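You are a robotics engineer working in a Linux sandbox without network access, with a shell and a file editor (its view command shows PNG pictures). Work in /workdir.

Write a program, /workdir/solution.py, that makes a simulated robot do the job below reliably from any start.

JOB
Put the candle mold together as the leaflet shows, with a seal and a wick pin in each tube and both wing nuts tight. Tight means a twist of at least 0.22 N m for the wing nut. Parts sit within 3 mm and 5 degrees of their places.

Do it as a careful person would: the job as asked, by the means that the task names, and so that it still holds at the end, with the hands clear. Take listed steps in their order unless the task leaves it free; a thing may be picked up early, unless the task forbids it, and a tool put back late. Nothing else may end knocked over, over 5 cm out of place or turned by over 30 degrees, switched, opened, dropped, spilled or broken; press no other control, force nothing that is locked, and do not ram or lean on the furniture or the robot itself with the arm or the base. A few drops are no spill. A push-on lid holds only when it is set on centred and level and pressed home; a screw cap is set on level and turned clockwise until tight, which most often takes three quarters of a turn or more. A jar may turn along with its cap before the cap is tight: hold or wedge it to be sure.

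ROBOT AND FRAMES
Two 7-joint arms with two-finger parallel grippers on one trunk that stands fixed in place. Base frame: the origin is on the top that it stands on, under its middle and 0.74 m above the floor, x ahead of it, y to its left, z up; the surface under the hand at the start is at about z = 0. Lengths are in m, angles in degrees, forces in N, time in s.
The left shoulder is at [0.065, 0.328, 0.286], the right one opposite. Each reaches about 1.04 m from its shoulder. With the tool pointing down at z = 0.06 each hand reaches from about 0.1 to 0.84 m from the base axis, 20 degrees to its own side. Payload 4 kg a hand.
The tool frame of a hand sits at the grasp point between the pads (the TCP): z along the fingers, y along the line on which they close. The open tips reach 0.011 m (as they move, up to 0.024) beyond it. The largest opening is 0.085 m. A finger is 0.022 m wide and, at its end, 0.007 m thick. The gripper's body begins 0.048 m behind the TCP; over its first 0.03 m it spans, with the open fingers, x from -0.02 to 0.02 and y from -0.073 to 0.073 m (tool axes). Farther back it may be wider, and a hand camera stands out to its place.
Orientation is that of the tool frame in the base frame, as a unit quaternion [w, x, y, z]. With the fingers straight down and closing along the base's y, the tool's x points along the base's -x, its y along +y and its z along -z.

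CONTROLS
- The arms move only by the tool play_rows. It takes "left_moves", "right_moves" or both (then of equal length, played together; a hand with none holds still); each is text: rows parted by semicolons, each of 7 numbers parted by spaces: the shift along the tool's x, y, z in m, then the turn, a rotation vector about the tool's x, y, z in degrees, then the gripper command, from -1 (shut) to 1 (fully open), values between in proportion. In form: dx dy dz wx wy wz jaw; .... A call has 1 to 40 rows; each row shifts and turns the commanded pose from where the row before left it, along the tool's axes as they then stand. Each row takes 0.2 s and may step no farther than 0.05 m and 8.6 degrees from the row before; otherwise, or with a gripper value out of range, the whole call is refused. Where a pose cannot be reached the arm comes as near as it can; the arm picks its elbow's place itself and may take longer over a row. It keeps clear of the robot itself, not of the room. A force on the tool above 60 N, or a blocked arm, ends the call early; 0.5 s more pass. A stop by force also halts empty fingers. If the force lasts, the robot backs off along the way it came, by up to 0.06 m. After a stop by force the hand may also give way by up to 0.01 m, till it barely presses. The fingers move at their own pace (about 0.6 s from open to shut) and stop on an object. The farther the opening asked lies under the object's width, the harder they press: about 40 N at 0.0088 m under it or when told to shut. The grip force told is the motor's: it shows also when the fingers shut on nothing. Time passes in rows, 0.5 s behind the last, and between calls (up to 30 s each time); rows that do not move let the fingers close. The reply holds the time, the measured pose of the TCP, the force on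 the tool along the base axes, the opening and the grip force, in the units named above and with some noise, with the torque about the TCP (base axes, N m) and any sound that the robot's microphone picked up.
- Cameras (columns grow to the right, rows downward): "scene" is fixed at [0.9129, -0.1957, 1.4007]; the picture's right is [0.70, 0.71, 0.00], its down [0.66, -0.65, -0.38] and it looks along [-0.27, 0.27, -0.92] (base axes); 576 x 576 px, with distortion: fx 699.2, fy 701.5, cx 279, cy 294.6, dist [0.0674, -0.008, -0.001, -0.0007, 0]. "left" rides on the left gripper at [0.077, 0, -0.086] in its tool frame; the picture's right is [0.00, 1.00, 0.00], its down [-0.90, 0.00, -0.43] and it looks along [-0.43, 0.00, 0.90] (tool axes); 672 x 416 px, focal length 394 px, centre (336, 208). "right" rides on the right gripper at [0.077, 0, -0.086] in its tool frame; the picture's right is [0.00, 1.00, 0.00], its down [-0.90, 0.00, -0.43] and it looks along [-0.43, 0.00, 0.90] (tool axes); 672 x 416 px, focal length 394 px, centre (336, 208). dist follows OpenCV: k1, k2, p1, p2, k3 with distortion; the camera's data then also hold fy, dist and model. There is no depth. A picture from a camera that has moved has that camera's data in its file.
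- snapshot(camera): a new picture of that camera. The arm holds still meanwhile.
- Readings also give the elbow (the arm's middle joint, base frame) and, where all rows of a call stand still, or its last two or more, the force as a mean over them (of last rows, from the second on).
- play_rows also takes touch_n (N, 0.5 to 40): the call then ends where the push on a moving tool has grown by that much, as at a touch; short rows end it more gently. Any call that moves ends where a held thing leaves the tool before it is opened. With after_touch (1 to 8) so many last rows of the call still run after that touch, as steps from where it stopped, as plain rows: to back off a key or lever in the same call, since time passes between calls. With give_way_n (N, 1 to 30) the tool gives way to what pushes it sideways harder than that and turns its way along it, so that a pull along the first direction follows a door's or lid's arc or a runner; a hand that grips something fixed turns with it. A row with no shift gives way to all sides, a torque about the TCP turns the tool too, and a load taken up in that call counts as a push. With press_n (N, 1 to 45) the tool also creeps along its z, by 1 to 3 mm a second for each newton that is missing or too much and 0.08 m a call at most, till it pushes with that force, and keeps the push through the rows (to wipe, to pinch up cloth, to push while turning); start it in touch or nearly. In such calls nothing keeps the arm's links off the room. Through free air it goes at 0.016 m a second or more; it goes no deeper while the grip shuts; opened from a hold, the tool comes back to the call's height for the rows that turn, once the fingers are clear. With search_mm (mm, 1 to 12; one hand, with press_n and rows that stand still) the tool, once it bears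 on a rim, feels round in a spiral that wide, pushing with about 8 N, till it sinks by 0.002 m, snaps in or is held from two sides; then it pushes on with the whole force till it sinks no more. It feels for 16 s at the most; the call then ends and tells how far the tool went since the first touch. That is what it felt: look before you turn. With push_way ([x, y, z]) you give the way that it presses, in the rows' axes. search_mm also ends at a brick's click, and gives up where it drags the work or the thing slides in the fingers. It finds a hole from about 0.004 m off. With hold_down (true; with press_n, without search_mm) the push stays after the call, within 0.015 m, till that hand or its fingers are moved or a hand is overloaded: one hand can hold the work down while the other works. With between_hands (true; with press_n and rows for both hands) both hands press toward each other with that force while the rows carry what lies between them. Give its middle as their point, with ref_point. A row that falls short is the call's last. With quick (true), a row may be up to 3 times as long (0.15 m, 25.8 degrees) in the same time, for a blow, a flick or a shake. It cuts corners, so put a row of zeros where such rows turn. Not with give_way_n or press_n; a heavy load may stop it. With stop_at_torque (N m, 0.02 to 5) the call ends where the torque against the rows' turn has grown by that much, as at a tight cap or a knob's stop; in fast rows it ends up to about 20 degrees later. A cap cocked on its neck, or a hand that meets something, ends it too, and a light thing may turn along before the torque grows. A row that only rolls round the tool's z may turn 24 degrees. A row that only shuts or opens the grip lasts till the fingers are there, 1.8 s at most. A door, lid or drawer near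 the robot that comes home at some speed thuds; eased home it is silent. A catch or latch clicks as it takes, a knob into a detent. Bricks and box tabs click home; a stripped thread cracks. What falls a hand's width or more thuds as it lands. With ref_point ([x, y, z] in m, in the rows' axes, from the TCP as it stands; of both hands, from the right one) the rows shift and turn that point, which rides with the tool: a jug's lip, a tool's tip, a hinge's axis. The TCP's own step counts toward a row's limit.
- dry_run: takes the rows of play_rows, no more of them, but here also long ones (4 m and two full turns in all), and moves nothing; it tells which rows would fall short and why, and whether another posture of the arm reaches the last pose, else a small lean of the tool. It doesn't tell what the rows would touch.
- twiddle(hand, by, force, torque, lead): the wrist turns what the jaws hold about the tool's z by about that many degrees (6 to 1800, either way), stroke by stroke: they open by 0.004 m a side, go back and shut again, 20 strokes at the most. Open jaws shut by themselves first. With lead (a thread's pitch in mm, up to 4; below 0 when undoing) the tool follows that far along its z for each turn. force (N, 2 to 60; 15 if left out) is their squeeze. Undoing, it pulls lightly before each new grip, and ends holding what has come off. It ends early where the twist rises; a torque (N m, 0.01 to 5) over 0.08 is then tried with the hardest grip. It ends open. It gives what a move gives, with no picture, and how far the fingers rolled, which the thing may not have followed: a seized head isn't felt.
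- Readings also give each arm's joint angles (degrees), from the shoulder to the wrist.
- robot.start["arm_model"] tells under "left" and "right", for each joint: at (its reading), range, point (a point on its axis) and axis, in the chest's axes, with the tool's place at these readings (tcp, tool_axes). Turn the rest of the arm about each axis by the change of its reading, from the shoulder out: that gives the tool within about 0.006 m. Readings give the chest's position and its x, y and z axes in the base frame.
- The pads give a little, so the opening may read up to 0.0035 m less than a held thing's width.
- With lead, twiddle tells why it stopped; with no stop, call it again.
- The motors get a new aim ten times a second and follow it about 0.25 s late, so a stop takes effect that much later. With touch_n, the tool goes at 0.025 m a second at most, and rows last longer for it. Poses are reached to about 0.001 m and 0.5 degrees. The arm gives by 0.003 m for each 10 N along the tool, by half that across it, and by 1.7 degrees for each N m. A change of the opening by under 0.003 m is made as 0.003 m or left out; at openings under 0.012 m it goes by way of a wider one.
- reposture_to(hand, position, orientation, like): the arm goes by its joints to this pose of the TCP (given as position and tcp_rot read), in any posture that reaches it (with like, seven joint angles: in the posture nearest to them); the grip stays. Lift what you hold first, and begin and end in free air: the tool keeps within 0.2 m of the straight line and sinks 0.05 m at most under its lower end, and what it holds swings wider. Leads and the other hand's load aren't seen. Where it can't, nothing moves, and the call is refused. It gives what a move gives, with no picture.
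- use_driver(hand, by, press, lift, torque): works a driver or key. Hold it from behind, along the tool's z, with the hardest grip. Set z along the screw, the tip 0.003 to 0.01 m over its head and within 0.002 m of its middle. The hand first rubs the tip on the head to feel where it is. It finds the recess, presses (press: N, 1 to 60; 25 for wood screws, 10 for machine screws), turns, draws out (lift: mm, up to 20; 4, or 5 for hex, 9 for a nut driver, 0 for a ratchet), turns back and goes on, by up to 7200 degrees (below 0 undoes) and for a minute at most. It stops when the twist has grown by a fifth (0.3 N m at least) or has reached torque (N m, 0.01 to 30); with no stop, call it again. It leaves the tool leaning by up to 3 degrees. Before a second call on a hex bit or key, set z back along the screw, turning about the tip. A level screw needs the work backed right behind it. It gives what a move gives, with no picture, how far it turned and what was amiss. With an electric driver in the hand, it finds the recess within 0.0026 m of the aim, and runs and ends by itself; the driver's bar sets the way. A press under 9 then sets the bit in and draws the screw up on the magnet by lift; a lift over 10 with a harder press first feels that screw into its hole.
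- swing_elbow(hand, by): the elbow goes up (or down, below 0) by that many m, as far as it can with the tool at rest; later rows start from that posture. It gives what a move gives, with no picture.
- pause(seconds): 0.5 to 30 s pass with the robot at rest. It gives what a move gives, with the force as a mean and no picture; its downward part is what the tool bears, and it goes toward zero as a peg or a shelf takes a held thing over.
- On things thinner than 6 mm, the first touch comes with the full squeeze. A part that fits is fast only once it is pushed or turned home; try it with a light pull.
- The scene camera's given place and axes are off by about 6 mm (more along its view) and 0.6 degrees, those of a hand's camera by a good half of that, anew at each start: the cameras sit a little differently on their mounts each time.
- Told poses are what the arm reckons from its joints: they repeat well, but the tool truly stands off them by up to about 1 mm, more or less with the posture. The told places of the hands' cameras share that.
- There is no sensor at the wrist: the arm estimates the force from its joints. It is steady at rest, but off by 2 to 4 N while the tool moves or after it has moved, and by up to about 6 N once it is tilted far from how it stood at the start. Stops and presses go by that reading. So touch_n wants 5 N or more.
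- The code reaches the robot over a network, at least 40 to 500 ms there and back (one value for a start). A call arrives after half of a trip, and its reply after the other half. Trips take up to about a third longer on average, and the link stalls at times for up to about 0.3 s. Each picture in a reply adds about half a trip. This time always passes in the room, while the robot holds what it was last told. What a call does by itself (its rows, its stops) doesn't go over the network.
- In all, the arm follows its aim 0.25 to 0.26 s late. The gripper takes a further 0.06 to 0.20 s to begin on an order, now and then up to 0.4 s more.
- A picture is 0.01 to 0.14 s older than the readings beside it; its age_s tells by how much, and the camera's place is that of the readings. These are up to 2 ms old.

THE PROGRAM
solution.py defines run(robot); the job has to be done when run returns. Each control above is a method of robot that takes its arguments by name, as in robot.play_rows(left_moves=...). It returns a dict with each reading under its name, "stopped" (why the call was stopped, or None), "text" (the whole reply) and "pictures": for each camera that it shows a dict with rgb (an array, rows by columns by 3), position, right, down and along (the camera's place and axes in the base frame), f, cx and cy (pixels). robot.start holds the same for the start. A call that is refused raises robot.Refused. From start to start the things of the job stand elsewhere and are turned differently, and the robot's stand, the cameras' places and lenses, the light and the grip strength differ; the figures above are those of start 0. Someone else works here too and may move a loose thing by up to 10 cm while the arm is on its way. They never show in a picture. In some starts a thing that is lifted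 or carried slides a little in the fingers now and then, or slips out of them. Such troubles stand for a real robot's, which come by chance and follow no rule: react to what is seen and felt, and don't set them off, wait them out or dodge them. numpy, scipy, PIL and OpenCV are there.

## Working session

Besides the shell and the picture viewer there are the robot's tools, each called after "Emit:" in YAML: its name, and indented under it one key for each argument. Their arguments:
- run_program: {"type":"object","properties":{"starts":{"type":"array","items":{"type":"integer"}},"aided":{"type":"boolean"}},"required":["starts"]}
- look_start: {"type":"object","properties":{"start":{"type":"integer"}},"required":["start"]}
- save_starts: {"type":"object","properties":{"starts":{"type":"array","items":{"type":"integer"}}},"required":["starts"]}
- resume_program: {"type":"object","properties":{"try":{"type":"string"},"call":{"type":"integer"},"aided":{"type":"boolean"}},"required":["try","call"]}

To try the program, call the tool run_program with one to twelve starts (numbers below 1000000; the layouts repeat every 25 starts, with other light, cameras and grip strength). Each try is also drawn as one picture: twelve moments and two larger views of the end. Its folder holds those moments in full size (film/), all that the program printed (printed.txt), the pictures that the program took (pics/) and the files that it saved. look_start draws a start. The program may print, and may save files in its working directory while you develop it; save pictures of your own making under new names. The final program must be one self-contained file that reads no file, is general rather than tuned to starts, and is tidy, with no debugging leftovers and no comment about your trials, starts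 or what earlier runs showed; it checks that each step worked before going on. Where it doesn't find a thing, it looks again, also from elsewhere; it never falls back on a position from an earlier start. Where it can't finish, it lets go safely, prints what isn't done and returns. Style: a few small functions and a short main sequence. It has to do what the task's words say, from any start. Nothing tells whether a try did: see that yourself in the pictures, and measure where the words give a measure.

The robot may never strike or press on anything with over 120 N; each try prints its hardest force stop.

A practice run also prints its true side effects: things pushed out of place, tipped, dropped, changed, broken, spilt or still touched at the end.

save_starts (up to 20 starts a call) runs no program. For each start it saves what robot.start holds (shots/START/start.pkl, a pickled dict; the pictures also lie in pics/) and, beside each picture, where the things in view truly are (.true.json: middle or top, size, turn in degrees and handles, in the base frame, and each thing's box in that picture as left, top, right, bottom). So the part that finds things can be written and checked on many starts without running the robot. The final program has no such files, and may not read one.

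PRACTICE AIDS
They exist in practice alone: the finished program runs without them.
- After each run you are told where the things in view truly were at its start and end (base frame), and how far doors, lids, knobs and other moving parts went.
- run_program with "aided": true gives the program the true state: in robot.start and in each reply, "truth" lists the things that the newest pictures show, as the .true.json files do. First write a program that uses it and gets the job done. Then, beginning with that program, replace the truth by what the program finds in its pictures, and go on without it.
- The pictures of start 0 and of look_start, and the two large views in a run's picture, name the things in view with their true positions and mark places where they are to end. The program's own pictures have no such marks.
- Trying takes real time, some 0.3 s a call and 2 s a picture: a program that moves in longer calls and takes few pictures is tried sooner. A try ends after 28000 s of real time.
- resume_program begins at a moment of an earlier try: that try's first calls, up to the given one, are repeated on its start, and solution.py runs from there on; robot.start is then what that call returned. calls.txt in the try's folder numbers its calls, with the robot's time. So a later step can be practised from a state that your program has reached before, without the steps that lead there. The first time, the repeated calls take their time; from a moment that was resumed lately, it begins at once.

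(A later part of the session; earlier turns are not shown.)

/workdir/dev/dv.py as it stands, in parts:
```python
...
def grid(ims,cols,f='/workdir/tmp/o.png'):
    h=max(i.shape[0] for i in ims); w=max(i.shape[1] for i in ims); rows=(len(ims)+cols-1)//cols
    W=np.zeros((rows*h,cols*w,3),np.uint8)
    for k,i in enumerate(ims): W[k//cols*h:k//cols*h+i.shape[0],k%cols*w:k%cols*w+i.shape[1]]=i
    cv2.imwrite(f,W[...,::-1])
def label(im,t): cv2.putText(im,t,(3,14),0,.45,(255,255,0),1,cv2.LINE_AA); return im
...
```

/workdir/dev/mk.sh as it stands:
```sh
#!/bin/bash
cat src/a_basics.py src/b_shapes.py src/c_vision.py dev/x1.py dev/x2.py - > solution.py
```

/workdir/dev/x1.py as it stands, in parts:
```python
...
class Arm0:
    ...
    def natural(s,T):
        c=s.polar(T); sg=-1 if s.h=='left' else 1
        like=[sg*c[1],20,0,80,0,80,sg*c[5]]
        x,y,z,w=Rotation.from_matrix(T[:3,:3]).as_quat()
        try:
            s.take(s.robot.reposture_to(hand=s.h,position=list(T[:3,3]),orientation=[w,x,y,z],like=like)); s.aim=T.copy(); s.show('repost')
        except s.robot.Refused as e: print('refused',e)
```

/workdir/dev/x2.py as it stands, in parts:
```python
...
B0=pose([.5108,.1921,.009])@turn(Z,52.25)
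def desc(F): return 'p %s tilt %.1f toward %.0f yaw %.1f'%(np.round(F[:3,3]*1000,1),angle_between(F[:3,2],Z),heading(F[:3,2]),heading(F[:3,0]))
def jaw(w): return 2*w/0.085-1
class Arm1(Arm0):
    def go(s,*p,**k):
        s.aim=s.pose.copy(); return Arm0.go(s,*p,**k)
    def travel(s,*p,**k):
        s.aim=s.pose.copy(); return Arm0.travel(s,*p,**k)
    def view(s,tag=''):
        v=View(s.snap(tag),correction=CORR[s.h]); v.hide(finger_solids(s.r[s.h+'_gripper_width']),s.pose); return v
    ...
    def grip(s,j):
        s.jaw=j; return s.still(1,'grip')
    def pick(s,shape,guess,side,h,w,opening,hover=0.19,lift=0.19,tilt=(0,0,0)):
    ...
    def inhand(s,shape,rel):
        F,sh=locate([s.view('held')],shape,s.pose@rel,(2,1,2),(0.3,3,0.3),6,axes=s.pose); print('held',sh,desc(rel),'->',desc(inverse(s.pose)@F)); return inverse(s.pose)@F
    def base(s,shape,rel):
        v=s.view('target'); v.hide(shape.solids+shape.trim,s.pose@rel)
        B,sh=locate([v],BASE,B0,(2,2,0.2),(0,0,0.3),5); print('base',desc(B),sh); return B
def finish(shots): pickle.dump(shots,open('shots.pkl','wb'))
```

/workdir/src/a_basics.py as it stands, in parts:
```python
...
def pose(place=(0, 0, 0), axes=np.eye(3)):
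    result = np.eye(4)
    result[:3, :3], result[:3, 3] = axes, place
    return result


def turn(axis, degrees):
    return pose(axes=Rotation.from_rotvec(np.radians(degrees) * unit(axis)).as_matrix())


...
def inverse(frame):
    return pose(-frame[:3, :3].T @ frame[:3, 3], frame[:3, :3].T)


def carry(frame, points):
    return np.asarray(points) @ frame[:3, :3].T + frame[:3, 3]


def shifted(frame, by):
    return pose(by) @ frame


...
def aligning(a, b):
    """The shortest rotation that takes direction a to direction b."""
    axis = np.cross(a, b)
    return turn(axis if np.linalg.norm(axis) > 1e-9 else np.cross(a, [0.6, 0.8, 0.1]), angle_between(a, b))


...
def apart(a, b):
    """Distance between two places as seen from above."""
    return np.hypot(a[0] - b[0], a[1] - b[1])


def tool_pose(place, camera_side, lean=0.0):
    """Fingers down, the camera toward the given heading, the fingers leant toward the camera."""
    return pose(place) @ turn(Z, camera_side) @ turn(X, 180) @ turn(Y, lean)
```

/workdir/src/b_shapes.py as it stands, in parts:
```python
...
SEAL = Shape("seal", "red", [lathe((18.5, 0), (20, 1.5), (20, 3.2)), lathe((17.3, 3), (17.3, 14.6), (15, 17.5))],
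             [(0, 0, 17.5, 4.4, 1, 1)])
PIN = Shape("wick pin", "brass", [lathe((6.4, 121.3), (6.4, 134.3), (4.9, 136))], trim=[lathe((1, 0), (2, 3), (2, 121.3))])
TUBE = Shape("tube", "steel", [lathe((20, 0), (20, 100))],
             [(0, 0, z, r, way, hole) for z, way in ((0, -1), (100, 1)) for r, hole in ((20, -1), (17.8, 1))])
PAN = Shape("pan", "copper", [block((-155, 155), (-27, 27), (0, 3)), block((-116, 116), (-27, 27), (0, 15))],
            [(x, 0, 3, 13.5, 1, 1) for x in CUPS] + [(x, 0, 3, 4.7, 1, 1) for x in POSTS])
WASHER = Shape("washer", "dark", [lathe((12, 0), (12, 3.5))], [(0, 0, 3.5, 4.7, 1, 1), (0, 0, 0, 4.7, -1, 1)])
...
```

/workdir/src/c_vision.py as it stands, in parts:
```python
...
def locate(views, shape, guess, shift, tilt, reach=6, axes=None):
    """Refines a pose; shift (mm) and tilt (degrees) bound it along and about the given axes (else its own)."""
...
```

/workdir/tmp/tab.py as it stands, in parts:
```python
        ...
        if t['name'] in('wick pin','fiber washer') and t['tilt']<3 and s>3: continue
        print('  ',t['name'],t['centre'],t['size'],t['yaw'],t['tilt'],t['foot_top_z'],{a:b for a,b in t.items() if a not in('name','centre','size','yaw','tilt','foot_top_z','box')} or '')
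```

```bash
cd /workdir && cat >> dev/x2.py <<'E'
def truth(A,near,r=0.03):
    t=A.shots[-1][4]
    for t in (t['things'] if isinstance(t,dict) else t or []):
        if apart(t['centre'],near)<r: print('    TRUE',t['name'],t['centre'],t['yaw'],t['tilt'],t['foot_top_z'])
def put(A,target,rel,side,over,down=0.004):
    T=tool_pose([0,0,0],side); T=aligning((T@rel)[:3,2],Z)@T; T=shifted(T,target-(T@rel)[:3,3]); print('T',desc(T))
    for o in over: A.go(shifted(T,[0,0,o]),step=0.02)
    A.view('over')
    A.go(shifted(T,[0,0,-down]),step=0.005,touch_n=5); print(A.r['text'].split('\n')[-1]); return T
E
dev/mk.sh <<'E'
def run(robot):
    shots=[];L=Arm1(robot,'left',shots);R=Arm1(robot,'right',shots)
    try:
        R.go(shifted(R.aim,[0,0,0.36-R.aim[2,3]]));L.go(shifted(L.aim,[0,0,0.38-L.aim[2,3]]))
        R.natural(tool_pose([0.42,-0.25,0.38],0))
        L.natural(tool_pose([0.5,0.55,0.38],-90))
        rel=R.pick(SEAL,pose([.437,-.082,.009]),-38,0.008,0.0346,0.052)
        ring=[-.087,0,.014]; c=carry(B0,ring)
        R.travel(tool_pose([*carry(B0,ring)[:2],0.19],7),0.21)
        R.go(tool_pose([*carry(B0,ring)[:2],0.10],7))
        B=R.base(SEAL,rel)
        put(R,carry(B,ring),rel,7,(0.025,0.01))
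        R.grip(jaw(0.046)); R.go(shifted(R.pose,[0,0,0.06])); v=R.view('placed')
        S,sh=locate([v],SEAL,B@pose(ring),(2,2,0.1),0); print('seal',desc(inverse(B)@S),sh); truth(R,c)
        rel=R.pick(PIN,pose([.424,-.010,.009]),-38,0.120,0.0128,0.035,hover=0.22,lift=0.33)
        R.travel(tool_pose([*carry(B0,ring)[:2],0.21],-38))
        rel=R.inhand(PIN,rel)
        T=put(R,S[:3,3],rel,-38,(0.035,0.022)); R.view('in'); truth(R,c)
        R.grip(jaw(0.03)); R.view('open'); truth(R,c); R.go(shifted(R.pose,[0,0,0.04]))
        for i in range(3):
            v=R.view('placed'); truth(R,c)
            H,sh=locate([v],PIN,S,(6,6,0.1),0,12); print('head',desc(inverse(S)@H),sh); robot.pause(seconds=8)
        rel=R.pick(TUBE,pose([.356,.040,.009]),52,0.075,0.04,0.06,hover=0.22,lift=0.29)
        R.travel(tool_pose([*carry(B0,ring)[:2],0.29],-38))
        rel=R.inhand(TUBE,rel)
        put(R,carry(S,[0,0,.003]),rel,-38,(0.15,0.04,0.02))
        R.grip(jaw(0.06)); R.go(shifted(R.pose,[0,0,0.09])); v=R.view('placed'); truth(R,c)
        H,sh=locate([v],PIN,S,(6,6,0.1),0,12); print('head',desc(inverse(S)@H),sh)
        rel=R.pick(PAN,pose([.602,.121,.0175])@turn(Z,52.25),52.25,0.002,0.054,0.075,hover=0.22,lift=0.23,tilt=(0,0,2))
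        R.travel(tool_pose([*B0[:2,3],0.23],52.25)); rel=R.inhand(PAN,rel); B=R.base(PAN,rel)
        put(R,carry(B0,[0,0,.117]),rel,52.25,(0.04,0.025))
        R.view('in'); truth(R,B0[:3,3],0.1)
        R.grip(jaw(0.075)); R.go(shifted(R.pose,[0,0,0.12])); v=R.view('placed'); truth(R,B0[:3,3],0.1)
        P,sh=locate([v],PAN,B0@pose([0,0,.117]),3,2); print('pan',desc(inverse(B0)@P),sh)
        rel=R.pick(WASHER,pose([.362,-.148,.0195]),-38,-0.002,0.024,0.045,hover=0.19,lift=0.21)
        st=carry(B0,[-.138,0,.120])
        R.travel(tool_pose([*st[:2],0.21],52.25)); rel=R.inhand(WASHER,rel)
        put(R,st,rel,52.25,(0.035,0.022))
        R.grip(jaw(0.04)); R.go(shifted(R.pose,[0,0,0.06])); v=R.view('placed'); truth(R,st,0.1)
        W,sh=locate([v],WASHER,pose(st),3,2); print('washer',desc(inverse(B0)@W),sh)
    finally: finish(shots)
E
cat > dev/p.sh <<'E'
#!/bin/bash
grep -vE '^(left_|right_|right joints|left joints|chest|time_s)' runs/$1*/printed.txt | sed 's/ q \[.*\] e \[[^]]*\]//' | cut -c1-${2:-200}
E
chmod +x dev/p.sh
```

```text
(no output)
```

Emit:
run_program:
  starts: [0]
  aided: true

```text
start 0: the program ran to its end; ended at 151 s after 100 calls; force stops 0; side effects: none; picture: runs/010_start0/film.png
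truly, at the start (base frame, m): mold tube middle [0.356, 0.04, 0.059], turned 52.0 degrees; rubber seal middle [0.437, -0.082, 0.018], turned 9.0 degrees; wick pin middle [0.424, -0.01, 0.077], turned 52.0 degrees; mold tube middle [0.226, -0.064, 0.059], turned -116.0 degrees; rubber seal middle [0.328, -0.023, 0.018], turned -26.0 degrees; wick pin middle [0.376, -0.076, 0.077], turned 52.0 degrees; mold tube middle [0.742, 0.578, 0.05], turned 23.0 degrees; rubber seal middle [0.751, 0.129, 0.009], turned -163.0 degrees; wick pin middle [0.686, 0.33, 0.077], turned 52.0 degrees; mold tube middle [0.738, 0.474, 0.059], turned -59.0 degrees; rubber seal middle [0.614, 0.523, 0.014], turned 70.0 degrees; wick pin middle [0.734, 0.392, 0.077], turned 52.0 degrees; pouring pan middle [0.602, 0.121, 0.025], turned 52.0 degrees; fiber washer middle [0.362, -0.148, 0.021], turned 52.0 degrees; fiber washer middle [0.803, 0.422, 0.021], turned 52.0 degrees; wing nut middle [0.287, -0.194, 0.007], turned 175.0 degrees
truly, at the end (base frame, m): mold tube middle [0.458, 0.123, 0.078], turned -38.0 degrees; rubber seal middle [0.458, 0.123, 0.033], turned 53.0 degrees; wick pin middle [0.455, 0.126, 0.091], turned 52.0 degrees; mold tube middle [0.226, -0.064, 0.059], turned -116.0 degrees; rubber seal middle [0.328, -0.023, 0.018], turned -26.0 degrees; wick pin middle [0.376, -0.076, 0.077], turned 52.0 degrees; mold tube middle [0.742, 0.578, 0.05], turned 23.0 degrees; rubber seal middle [0.751, 0.129, 0.009], turned -163.0 degrees; wick pin middle [0.686, 0.33, 0.077], turned 52.0 degrees; mold tube middle [0.738, 0.474, 0.059], turned -59.0 degrees; rubber seal middle [0.614, 0.523, 0.014], turned 70.0 degrees; wick pin middle [0.734, 0.392, 0.077], turned 52.0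 degrees; pouring pan middle [0.511, 0.192, 0.135], turned 52.0 degrees; fiber washer middle [0.428, 0.084, 0.142], turned 141.0 degrees; fiber washer middle [0.803, 0.422, 0.021], turned 52.0 degrees; wing nut middle [0.287, -0.194, 0.007], turned 175.0 degrees
9, 26.7, -1.5, 122.4, 1.4, 30.5, -70.6] e [0.2261, -0.2409, 0.662] None
go right 141.5 [0.3622, -0.1475, 0.2105] err [ 0.5 -0.3  0.5] [0. 0. 0.] F [2.4, -0.1, -0.1] T [-0.07, 0.4, 0.1] w 0.024 40.1 q [28.0, 12.5, -3.6, 111.7, 1.0, 55.3, -70.2] e [0.143, -0.292, 0.6968] None
held 0.5711396563312282 p [-0.2  0.5 22.8] tilt 179.5 toward -64 yaw -38.2 -> p [-0.9 -0.1 24.1] tilt 179.4 toward -137 yaw -38.2
go right 144.8 [0.425, 0.0836, 0.2081] err [-1.3  0.6 -1.9] [-0.1 -0.1  0. ] F [0.1, -2.4, 0.0] T [0.26, 0.07, 0.12] w 0.024 39.8 q [36.4, 39.4, -23.1, 71.3, 15.2, 72.1, -7.1] e [0.2771, -0.1771, 0.6118] None
held 0.7375076689155194 p [-0.9 -0.1 24.1] tilt 179.4 toward -137 yaw -38.2 -> p [-2.1 -0.2 26.3] tilt 175.5 toward -175 yaw -38.2
T p [429.2  86.1 155.1] tilt 175.5 toward -133 yaw 52.3
go right 145.9 [0.43, 0.0859, 0.1912] err [ 0.8 -0.2  1.1] [ 0.2 -0.   0.1] F [-0.2, -1.2, -1.4] T [0.07, 0.13, 0.11] w 0.024 39.8 q [37.4, 44.3, -22.4, 65.4, 15.0, 77.6, -6.2] e [0.296, -0.157, 0.5892] None
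go right 146.7 [0.4297, 0.0861, 0.1767] err [ 0.5  0.  -0.4] [-0.4  0.1 -0.4] F [-1.1, -1.8, 1.7] T [0.29, 0.0, 0.02] w 0.024 39.5 q [37.8, 44.9, -22.0, 66.9, 15.7, 75.6, -6.4] e [0.2971, -0.154, 0.5849] None
go right 148.6 [0.4295, 0.0857, 0.1657] err [ 0.3 -0.4 14.6] [ 0.2 -0.   0.1] F [1.8, -0.2, 0.7] T [-0.05, 0.27, 0.02] w 0.024 39.7 q [37.4, 45.5, -22.0, 67.8, 15.4, 74.0, -6.6] e [0.3009, -0.153, 0.5819] stopped in row 5 (right hand): the force on the tool changed by as much as was asked; the commanded pose now lies on the row's line, as far along as the tool got
stopped in row 5 (right hand): the force on the tool changed by as much as was asked; the commanded pose now lies on the row's line, as far along as the tool got
grip right 149.6 [0.4294, 0.0858, 0.1657] err [-0.1  0.1  0. ] [0. 0. 0.] F [1.8, -0.2, 0.6] T [-0.02, 0.28, 0.01] w 0.0395 0.0 q [37.4, 45.5, -22.0, 67.8, 15.4, 74.0, -6.6] e [0.3009, -0.153, 0.5819] None
go right 150.7 [0.4282, 0.0865, 0.2261] err [-1.2  0.7  0.4] [-0.  -0.  -0.1] F [0.2, -0.7, 0.3] T [0.03, 0.15, 0.1] w 0.0395 0.0 q [37.8, 42.6, -22.3, 61.8, 14.2, 82.6, -5.5] e [0.287, -0.1608, 0.5969] None
    TRUE mold tube [0.458, 0.123, 0.078] -38.0 0 [0.028, 0.128]
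    TRUE rubber seal [0.458, 0.123, 0.033] 53.0 0 [0.025, 0.042]
    TRUE wick pin [0.455, 0.126, 0.091] 52.0 3 [0.023, 0.159]
    TRUE fiber washer [0.428, 0.084, 0.142] 141.0 42 [0.132, 0.151]
washer p [-138.3   -0.3  125.9] tilt 1.6 toward -3 yaw -52.3 0.5979276881160507
```

```bash
cd /workdir && dev/p.sh 010 150 | grep -v '^stopped' | tail -n +9;  python - <<'E'
import sys; sys.path.insert(0,'dev')
from dv import *
S=shots('010_start0')
grid([label(v.rgb.clip(0,255).astype(np.uint8)[60:,86:586].copy(),v.tag) for v in S[4:5]+S[9:12]+S[17:]],4)
print(len(S))
E
```

```text
grip right 25.2 [0.4366, -0.0815, 0.0414] err [-0.2  0.1  1.1] [0.  0.1 0.3] F [0.0, -1.0, 2.9] T [0.04, 0.08, 0.05] w 0.028 39.9 None
go right 26.6 [0.4367, -0.0814, 0.0804] err [ 0.1  0.1 -1. ] [0. 0. 0.] F [0.9, -0.9, -0.3] T [0.05, 0.24, 0.16] w 0.028 40.2 None
go right 28.0 [0.4372, -0.082, 0.1912] err [ 0.5 -0.6  1.2] [0. 0. 0.] F [-0.4, 0.2, 0.0] T [-0.12, -0.01, 0.06] w 0.028 39.5 None
held 0.5597778794558151 p [ 0.2 -0.  32.5] tilt 179.9 toward -19 yaw -38.3 -> p [-0.3  0.2 34. ] tilt 179.5 toward -179 yaw -38.3
go right 30.5 [0.4573, 0.1238, 0.1899] err [-0.2  0.5 -0.1] [ 0.2  0.2 -0.1] F [-0.1, 0.5, 1.1] T [-0.23, -0.05, 0.03] w 0.028 40.2 None
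go right 31.7 [0.4564, 0.1229, 0.0993] err [-1.1 -0.4 -0.7] [-0.1 -0.1  0. ] F [0.2, 0.5, 0.3] T [-0.15, 0.12, 0.13] w 0.028 39.9 None
base p [511.1 192.2   8.7] tilt 0.0 toward -74 yaw 52.3 0.8756218905472637
T p [458.5 123.6  56.7] tilt 179.5 toward -174 yaw 7.0
go right 32.9 [0.4592, 0.1235, 0.0816] err [ 0.7 -0.1 -0.1] [ 0.  -0.3  0. ] F [0.4, -0.6, -0.3] T [0.14, 0.17, 0.09] w 0.028 39.7 None
go right 33.8 [0.4571, 0.1229, 0.0664] err [-1.4 -0.7 -0.3] [0.  0.3 0. ] F [1.9, -0.9, 0.3] T [0.15, 0.31, 0.09] w 0.028 39.4 None
go right 35.4 [0.4586, 0.1242, 0.058] err [0.1 0.6 5.3] [0.  0.3 0. ] F [-0.5, -1.0, 1.4] T [0.04, 0.04, 0.11] w 0.028 40.0 stopped in row 3 (right ha
grip right 36.6 [0.4585, 0.1242, 0.0579] err [-0.1  0.  -0.1] [0. 0. 0.] F [-0.4, -1.0, 0.9] T [0.08, 0.0, 0.11] w 0.046 0.0 None
go right 37.7 [0.4585, 0.1239, 0.1188] err [ 0.  -0.3  0.9] [-0.1 -0.2  0. ] F [-1.8, -0.6, -0.2] T [-0.08, -0.21, 0.0] w 0.046 0.0 None
seal p [-87.    1.3  14. ] tilt 0.0 toward 48 yaw 0.0 0.7810811048648396
    TRUE rubber seal [0.459, 0.124, 0.035] 54.0 1 [0.025, 0.044]
go right 40.6 [0.4248, -0.0098, 0.2196] err [ 0.8  0.2 -0.4] [ 0.2 -0.4 -0.1] F [-0.4, 0.2, 2.2] T [-0.12, 0.04, 0.03] w 0.0348 0.1 None
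found wick pin p [424.3  -9.    9. ] tilt 0.0 toward 51 yaw -0.0 0.6319113284349441
go right 41.7 [0.4248, -0.0091, 0.1833] err [ 0.5 -0.1 -0.3] [-0.4  0.5 -0.1] F [-0.3, -0.8, -0.3] T [0.0, 0.08, 0.09] w 0.0348 0.0 None
go right 42.9 [0.4243, -0.0087, 0.1536] err [-0.   0.3 -0. ] [ 0. -0.  0.] F [-0.7, -0.1, -0.2] T [-0.15, 0.12, 0.08] w 0.0348 0.2 None
grip right 44.1 [0.4241, -0.009, 0.1537] err [-0.2  0.   0.1] [ 0. -0.  0.] F [-1.0, -0.5, 0.1] T [-0.18, 0.15, 0.07] w 0.0132 40.0 None
go right 45.8 [0.4237, -0.0089, 0.1944] err [-0.4  0.1  0.7] [ 0.1 -0.   0. ] F [-0.2, 0.1, 0.4] T [-0.15, -0.07, 0.05] w 0.0127 39.7 None
go right 47.4 [0.4239, -0.0094, 0.3294] err [ 0.2 -0.5 -0.6] [-0.1  0.  -0. ] F [0.6, 0.4, 0.6] T [-0.08, 0.18, 0.1] w 0.0127 40.3 None
held 0.987109375 p [  0.2  -0.1 144.7] tilt 180.0 toward -89 yaw -38.0 -> p [  1.    0.1 144.5] tilt 179.7 toward -179 yaw -38.0
go right 49.2 [0.458, 0.1238, 0.2103] err [0.5 0.5 0.3] [0.  0.1 0. ] F [-0.9, -1.1, 1.4] T [0.16, -0.14, -0.02] w 0.0127 39.7 None
held 0.8668964092548077 p [  1.    0.1 144.5] tilt 179.7 toward -179 yaw -38.0 -> p [  0.2   0.4 144.9] tilt 180.0 toward -117 yaw -38.0
T p [456.9 124.5 167.7] tilt 180.0 toward 79 yaw -38.0
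go right 50.3 [0.4571, 0.1248, 0.2028] err [0.2 0.3 0.1] [ 0.2 -0.4  0.1] F [-1.3, 1.2, 0.3] T [-0.11, -0.14, 0.08] w 0.0127 39.7 None
go right 51.2 [0.4568, 0.1241, 0.1899] err [-0.1 -0.4  0.2] [0.  0.1 0. ] F [0.1, -1.4, 0.3] T [0.32, 0.29, 0.15] w 0.0127 39.4 None
go right 53.6 [0.4573, 0.1249, 0.1677] err [0.4 0.4 4. ] [ 0.1 -0.   0. ] F [0.4, -1.2, 1.0] T [0.2, 0.21, 0.07] w 0.0127 39.6 stopped in row 6 (right
    TRUE rubber seal [0.458, 0.124, 0.034] 54.0 0 [0.025, 0.043]
    TRUE wick pin [0.458, 0.124, 0.091] 52.0 0 [0.023, 0.159]
grip right 55.0 [0.4573, 0.1249, 0.1676] err [ 0.   0.  -0.1] [0. 0. 0.] F [0.3, -1.4, 0.6] T [0.21, 0.21, 0.08] w 0.0305 0.2 None
    TRUE rubber seal [0.458, 0.124, 0.034] 54.0 0 [0.025, 0.043]
    TRUE wick pin [0.457, 0.126, 0.091] 52.0 2 [0.023, 0.159]
go right 56.4 [0.4571, 0.1243, 0.2078] err [-0.2 -0.6  0.2] [0. 0. 0.] F [0.6, -0.1, 0.2] T [-0.07, 0.33, 0.15] w 0.0305 0.0 None
    TRUE rubber seal [0.458, 0.124, 0.034] 54.0 0 [0.025, 0.043]
    TRUE wick pin [0.457, 0.126, 0.091] 52.0 2 [0.023, 0.159]
head p [3.1 3.6 0. ] tilt 0.0 toward 45 yaw -0.0 0.7442921150359325
    TRUE rubber seal [0.458, 0.124, 0.034] 54.0 0 [0.025, 0.043]
    TRUE wick pin [0.457, 0.126, 0.091] 52.0 2 [0.023, 0.159]
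head p [3.  3.6 0. ] tilt 0.0 toward 44 yaw -0.0 0.7344257996250552
    TRUE rubber seal [0.458, 0.124, 0.034] 54.0 0 [0.025, 0.043]
    TRUE wick pin [0.457, 0.126, 0.091] 52.0 2 [0.023, 0.159]
head p [3.  3.6 0. ] tilt 0.0 toward 40 yaw -0.0 0.7723520602625997
go right 86.5 [0.356, 0.0398, 0.2199] err [ 0.  -0.2 -0.1] [ 0.1  0.1 -0.1] F [0.5, 0.5, -0.1] T [-0.26, 0.23, -0.05] w 0.0605 0.1 None
found tube p [355.6  40.5   8.5] tilt 0.0 toward -75 yaw 0.0 0.8563307023747063
go right 88.0 [0.3555, 0.0409, 0.1355] err [-0.1  0.4 -0.6] [-0.2 -0.4  0. ] F [0.1, -0.9, 1.3] T [-0.01, 0.15, 0.15] w 0.0605 0.0 None
go right 89.2 [0.3559, 0.0409, 0.1064] err [0.3 0.4 0.3] [0.3 0.2 0.2] F [-0.1, 0.0, 1.5] T [0.01, 0.04, 0.09] w 0.0605 0.1 None
grip right 90.8 [0.3563, 0.0404, 0.1062] err [ 0.7 -0.1  0.1] [0.3 0.2 0.2] F [-0.2, 0.5, 1.8] T [-0.07, 0.0, 0.07] w 0.04 39.6 None
go right 92.2 [0.3558, 0.0409, 0.1475] err [-0.5  0.5  1.3] [0. 0. 0.] F [1.4, -0.1, 0.2] T [-0.04, 0.36, 0.0] w 0.04 39.7 None
go right 93.8 [0.3548, 0.0407, 0.289] err [-1.  -0.2 -1. ] [0. 0. 0.] F [0.3, -0.5, 1.1] T [-0.08, 0.01, 0.12] w 0.04 39.8 None
held 0.8640350877192983 p [-0.6 -0.  97.7] tilt 179.7 toward -64 yaw 51.8 -> p [-0.6  0.5 97.4] tilt 179.6 toward -45 yaw 51.9
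go right 97.1 [0.4577, 0.1243, 0.2906] err [0.2 1.  0.6] [ 0.2  0.3 -0.4] F [1.7, -1.2, 0.9] T [0.03, 0.1, 0.24] w 0.04 39.5 None
held 0.7464407122653464 p [-0.6  0.5 97.4] tilt 179.6 toward -45 yaw 51.9 -> p [-1.5  0.7 98.1] tilt 179.6 toward -69 yaw 51.9
T p [457.9 123.3 123.9] tilt 179.6 toward 31 yaw -38.0
go right 98.2 [0.458, 0.1228, 0.2741] err [ 0.1 -0.5  0.2] [-0.2  0.1  0.1] F [0.5, 0.6, 0.9] T [-0.07, 0.12, 0.14] w 0.04 39.8 None
go right 100.2 [0.4567, 0.1238, 0.1628] err [-1.2  0.5 -1.1] [-0.1 -0.1  0. ] F [-0.7, 0.3, -1.2] T [-0.01, 0.02, 0.04] w 0.04 39.3 None
go right 101.0 [0.4589, 0.1229, 0.1447] err [ 1.  -0.4  0.8] [ 0.  -0.3  0.1] F [-0.3, -0.5, 0.1] T [0.04, 0.16, -0.07] w 0.04 39.6 None
go right 103.0 [0.4578, 0.1227, 0.1256] err [-0.1 -0.6  5.7] [ 0.2  0.2 -0.1] F [1.5, 0.0, -1.1] T [-0.11, 0.32, 0.16] w 0.04 39.4 stopped in row 5 (r
grip right 104.3 [0.4581, 0.1235, 0.1255] err [ 0.3  0.8 -0.1] [0. 0. 0.] F [2.8, 1.4, -1.2] T [-0.17, 0.37, 0.15] w 0.06 0.1 None
go right 105.7 [0.458, 0.1233, 0.2159] err [-0.1 -0.2  0.4] [-0.3 -0.   0.1] F [0.8, 0.1, 0.6] T [-0.16, 0.19, 0.21] w 0.06 0.1 None
    TRUE mold tube [0.458, 0.123, 0.078] -38.0 0 [0.028, 0.129]
    TRUE rubber seal [0.458, 0.124, 0.034] 53.0 0 [0.025, 0.043]
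    TRUE wick pin [0.457, 0.127, 0.091] 52.0 3 [0.023, 0.159]
head p [ 1.1  1.6 -0. ] tilt 0.0 toward -27 yaw -0.0 0.05843519924484526
go right 109.5 [0.5887, 0.1212, 0.219] err [-13.3   0.2  -1. ] [0.  0.3 7.8] F [0.2, -0.5, -0.4] T [0.03, 0.11, 0.17] w 0.0747 0.1 None
found pan p [601.7 121.8  17.3] tilt 0.0 toward -112 yaw 52.3 0.9544327476457374
go right 111.7 [0.6017, 0.1219, 0.069] err [-0.   0.1 -0.5] [-0.2  0.2  0.1] F [0.4, 0.2, 0.0] T [-0.13, 0.19, 0.04] w 0.0747 0.2 None
go right 112.9 [0.602, 0.1219, 0.0397] err [0.3 0.1 0.2] [-0.2  0.2 -0.2] F [0.6, 0.6, -0.3] T [-0.09, 0.17, 0.1] w 0.0747 0.0 None
grip right 115.4 [0.6021, 0.1216, 0.0394] err [ 0.4 -0.2 -0.1] [ 0.2 -0.2 -0.2] F [-0.4, 1.3, 1.9] T [-0.18, 0.0, 0.13] w 0.054 39.7 None
go right 117.6 [0.6024, 0.1222, 0.0801] err [0.3 0.6 0.7] [0. 0. 0.] F [2.0, -1.2, -3.8] T [0.04, 0.29, 0.06] w 0.054 40.0 None
go right 119.6 [0.6009, 0.1212, 0.1924] err [ -1.5  -1.  -37.6] [-0.2  0.6 -0.2] F [-0.1, -1.6, -1.4] T [0.3, 0.1, 0.18] w 0.054 40.0 None
held 0.7691384632401015 p [ 0.  -0.4 22.1] tilt 179.7 toward -127 yaw 0.1 -> p [-0.4  0.4 22.1] tilt 179.0 toward 0 yaw 0.2
go right 121.7 [0.5114, 0.1913, 0.2301] err [ 0.6 -0.8  0.1] [ 0.1 -0.1  0. ] F [1.4, -1.9, -1.2] T [0.3, 0.2, 0.06] w 0.054 39.4 None
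held 0.8744136622694673 p [-0.4  0.4 22.1] tilt 179.0 toward 0 yaw 0.2 -> p [-0.5 -0.4 22.3] tilt 179.5 toward -16 yaw 0.4
base p [510.8 192.1   9. ] tilt 0.0 toward 0 yaw 52.2 0.0
T p [511.3 192.1 148.3] tilt 179.5 toward 69 yaw 52.2
go right 123.6 [0.5113, 0.1923, 0.1882] err [ 0.   0.2 -0.1] [-0.2 -0.3  0.3] F [0.3, -0.8, -3.5] T [0.03, 0.01, 0.08] w 0.054 39.8 None
go right 124.4 [0.5108, 0.193, 0.1736] err [-0.5  0.9  0.3] [ 0.3  0.5 -0.2] F [0.5, 0.8, -2.2] T [-0.09, 0.04, 0.07] w 0.054 39.6 None
go right 126.6 [0.511, 0.1919, 0.1505] err [-0.3 -0.2  6.2] [-0.2 -0.4 -0.2] F [-1.5, -1.7, -1.3] T [0.18, -0.19, 0.08] w 0.054 39.3 stopped in row 6 
    TRUE mold tube [0.458, 0.123, 0.078] -38.0 0 [0.028, 0.128]
    TRUE rubber seal [0.458, 0.123, 0.033] 53.0 0 [0.025, 0.042]
    TRUE wick pin [0.456, 0.126, 0.091] 53.0 3 [0.023, 0.159]
    TRUE pouring pan [0.511, 0.192, 0.136] 52.0 0 [0.128, 0.144]
grip right 127.9 [0.5111, 0.1919, 0.151] err [0.1 0.  0.5] [-0.1  0.1 -0. ] F [-1.1, -2.0, 0.6] T [0.27, -0.12, 0.08] w 0.0755 0.1 None
go right 129.7 [0.5112, 0.1901, 0.2422] err [  0.1  -1.8 -28.8] [0.1 0.6 0.4] F [0.8, -1.0, -1.3] T [0.21, 0.26, 0.15] w 0.0755 0.1 None
    TRUE mold tube [0.458, 0.123, 0.078] -38.0 0 [0.028, 0.128]
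    TRUE rubber seal [0.458, 0.123, 0.033] 53.0 0 [0.025, 0.042]
    TRUE wick pin [0.456, 0.126, 0.091] 53.0 3 [0.023, 0.159]
    TRUE pouring pan [0.511, 0.192, 0.135] 52.0 0 [0.126, 0.144]
pan p [ -0.1  -0.2 119.1] tilt 1.3 toward 69 yaw 0.1 0.8871151867395873
go right 134.5 [0.3627, -0.1486, 0.1901] err [ 0.7 -0.6  0.1] [-0.3 -0.1 -0.2] F [0.2, -0.6, -0.4] T [0.11, 0.15, 0.23] w 0.0455 0.1 None
found washer p [ 361.8 -147.6   19.5] tilt 0.0 toward 136 yaw -0.0 0.9895799023206117
go right 136.0 [0.362, -0.1475, 0.0714] err [ 0.2  0.1 -0.3] [-0.2 -0.2 -0.2] F [-0.6, -0.5, 0.1] T [-0.07, -0.04, -0.03] w 0.0455 0.0 None
go right 137.2 [0.3622, -0.1474, 0.0421] err [0.4 0.2 0.4] [0.4 0.2 0.2] F [0.6, -0.5, 2.0] T [-0.01, 0.16, 0.06] w 0.0455 0.0 None
grip right 138.4 [0.3621, -0.1474, 0.0423] err [0.3 0.2 0.6] [0.4 0.2 0.2] F [0.6, -0.4, 1.9] T [-0.04, 0.13, 0.05] w 0.024 40.8 None
go right 139.9 [0.3617, -0.1472, 0.0829] err [-0.4  0.2  0.6] [0. 0. 0.] F [2.1, -1.7, 2.1] T [0.17, 0.37, 0.0] w 0.024 39.7 None
go right 141.5 [0.3622, -0.1475, 0.2105] err [ 0.5 -0.3  0.5] [0. 0. 0.] F [2.4, -0.1, -0.1] T [-0.07, 0.4, 0.1] w 0.024 40.1 None
held 0.5711396563312282 p [-0.2  0.5 22.8] tilt 179.5 toward -64 yaw -38.2 -> p [-0.9 -0.1 24.1] tilt 179.4 toward -137 yaw -38.2
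go right 144.8 [0.425, 0.0836, 0.2081] err [-1.3  0.6 -1.9] [-0.1 -0.1  0. ] F [0.1, -2.4, 0.0] T [0.26, 0.07, 0.12] w 0.024 39.8 None
held 0.7375076689155194 p [-0.9 -0.1 24.1] tilt 179.4 toward -137 yaw -38.2 -> p [-2.1 -0.2 26.3] tilt 175.5 toward -175 yaw -38.2
T p [429.2  86.1 155.1] tilt 175.5 toward -133 yaw 52.3
go right 145.9 [0.43, 0.0859, 0.1912] err [ 0.8 -0.2  1.1] [ 0.2 -0.   0.1] F [-0.2, -1.2, -1.4] T [0.07, 0.13, 0.11] w 0.024 39.8 None
go right 146.7 [0.4297, 0.0861, 0.1767] err [ 0.5  0.  -0.4] [-0.4  0.1 -0.4] F [-1.1, -1.8, 1.7] T [0.29, 0.0, 0.02] w 0.024 39.5 None
go right 148.6 [0.4295, 0.0857, 0.1657] err [ 0.3 -0.4 14.6] [ 0.2 -0.   0.1] F [1.8, -0.2, 0.7] T [-0.05, 0.27, 0.02] w 0.024 39.7 stopped in row 5 (
grip right 149.6 [0.4294, 0.0858, 0.1657] err [-0.1  0.1  0. ] [0. 0. 0.] F [1.8, -0.2, 0.6] T [-0.02, 0.28, 0.01] w 0.0395 0.0 None
go right 150.7 [0.4282, 0.0865, 0.2261] err [-1.2  0.7  0.4] [-0.  -0.  -0.1] F [0.2, -0.7, 0.3] T [0.03, 0.15, 0.1] w 0.0395 0.0 None
    TRUE mold tube [0.458, 0.123, 0.078] -38.0 0 [0.028, 0.128]
    TRUE rubber seal [0.458, 0.123, 0.033] 53.0 0 [0.025, 0.042]
    TRUE wick pin [0.455, 0.126, 0.091] 52.0 3 [0.023, 0.159]
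    TRUE fiber washer [0.428, 0.084, 0.142] 141.0 42 [0.132, 0.151]
washer p [-138.3   -0.3  125.9] tilt 1.6 toward -3 yaw -52.3 0.5979276881160507
31
```

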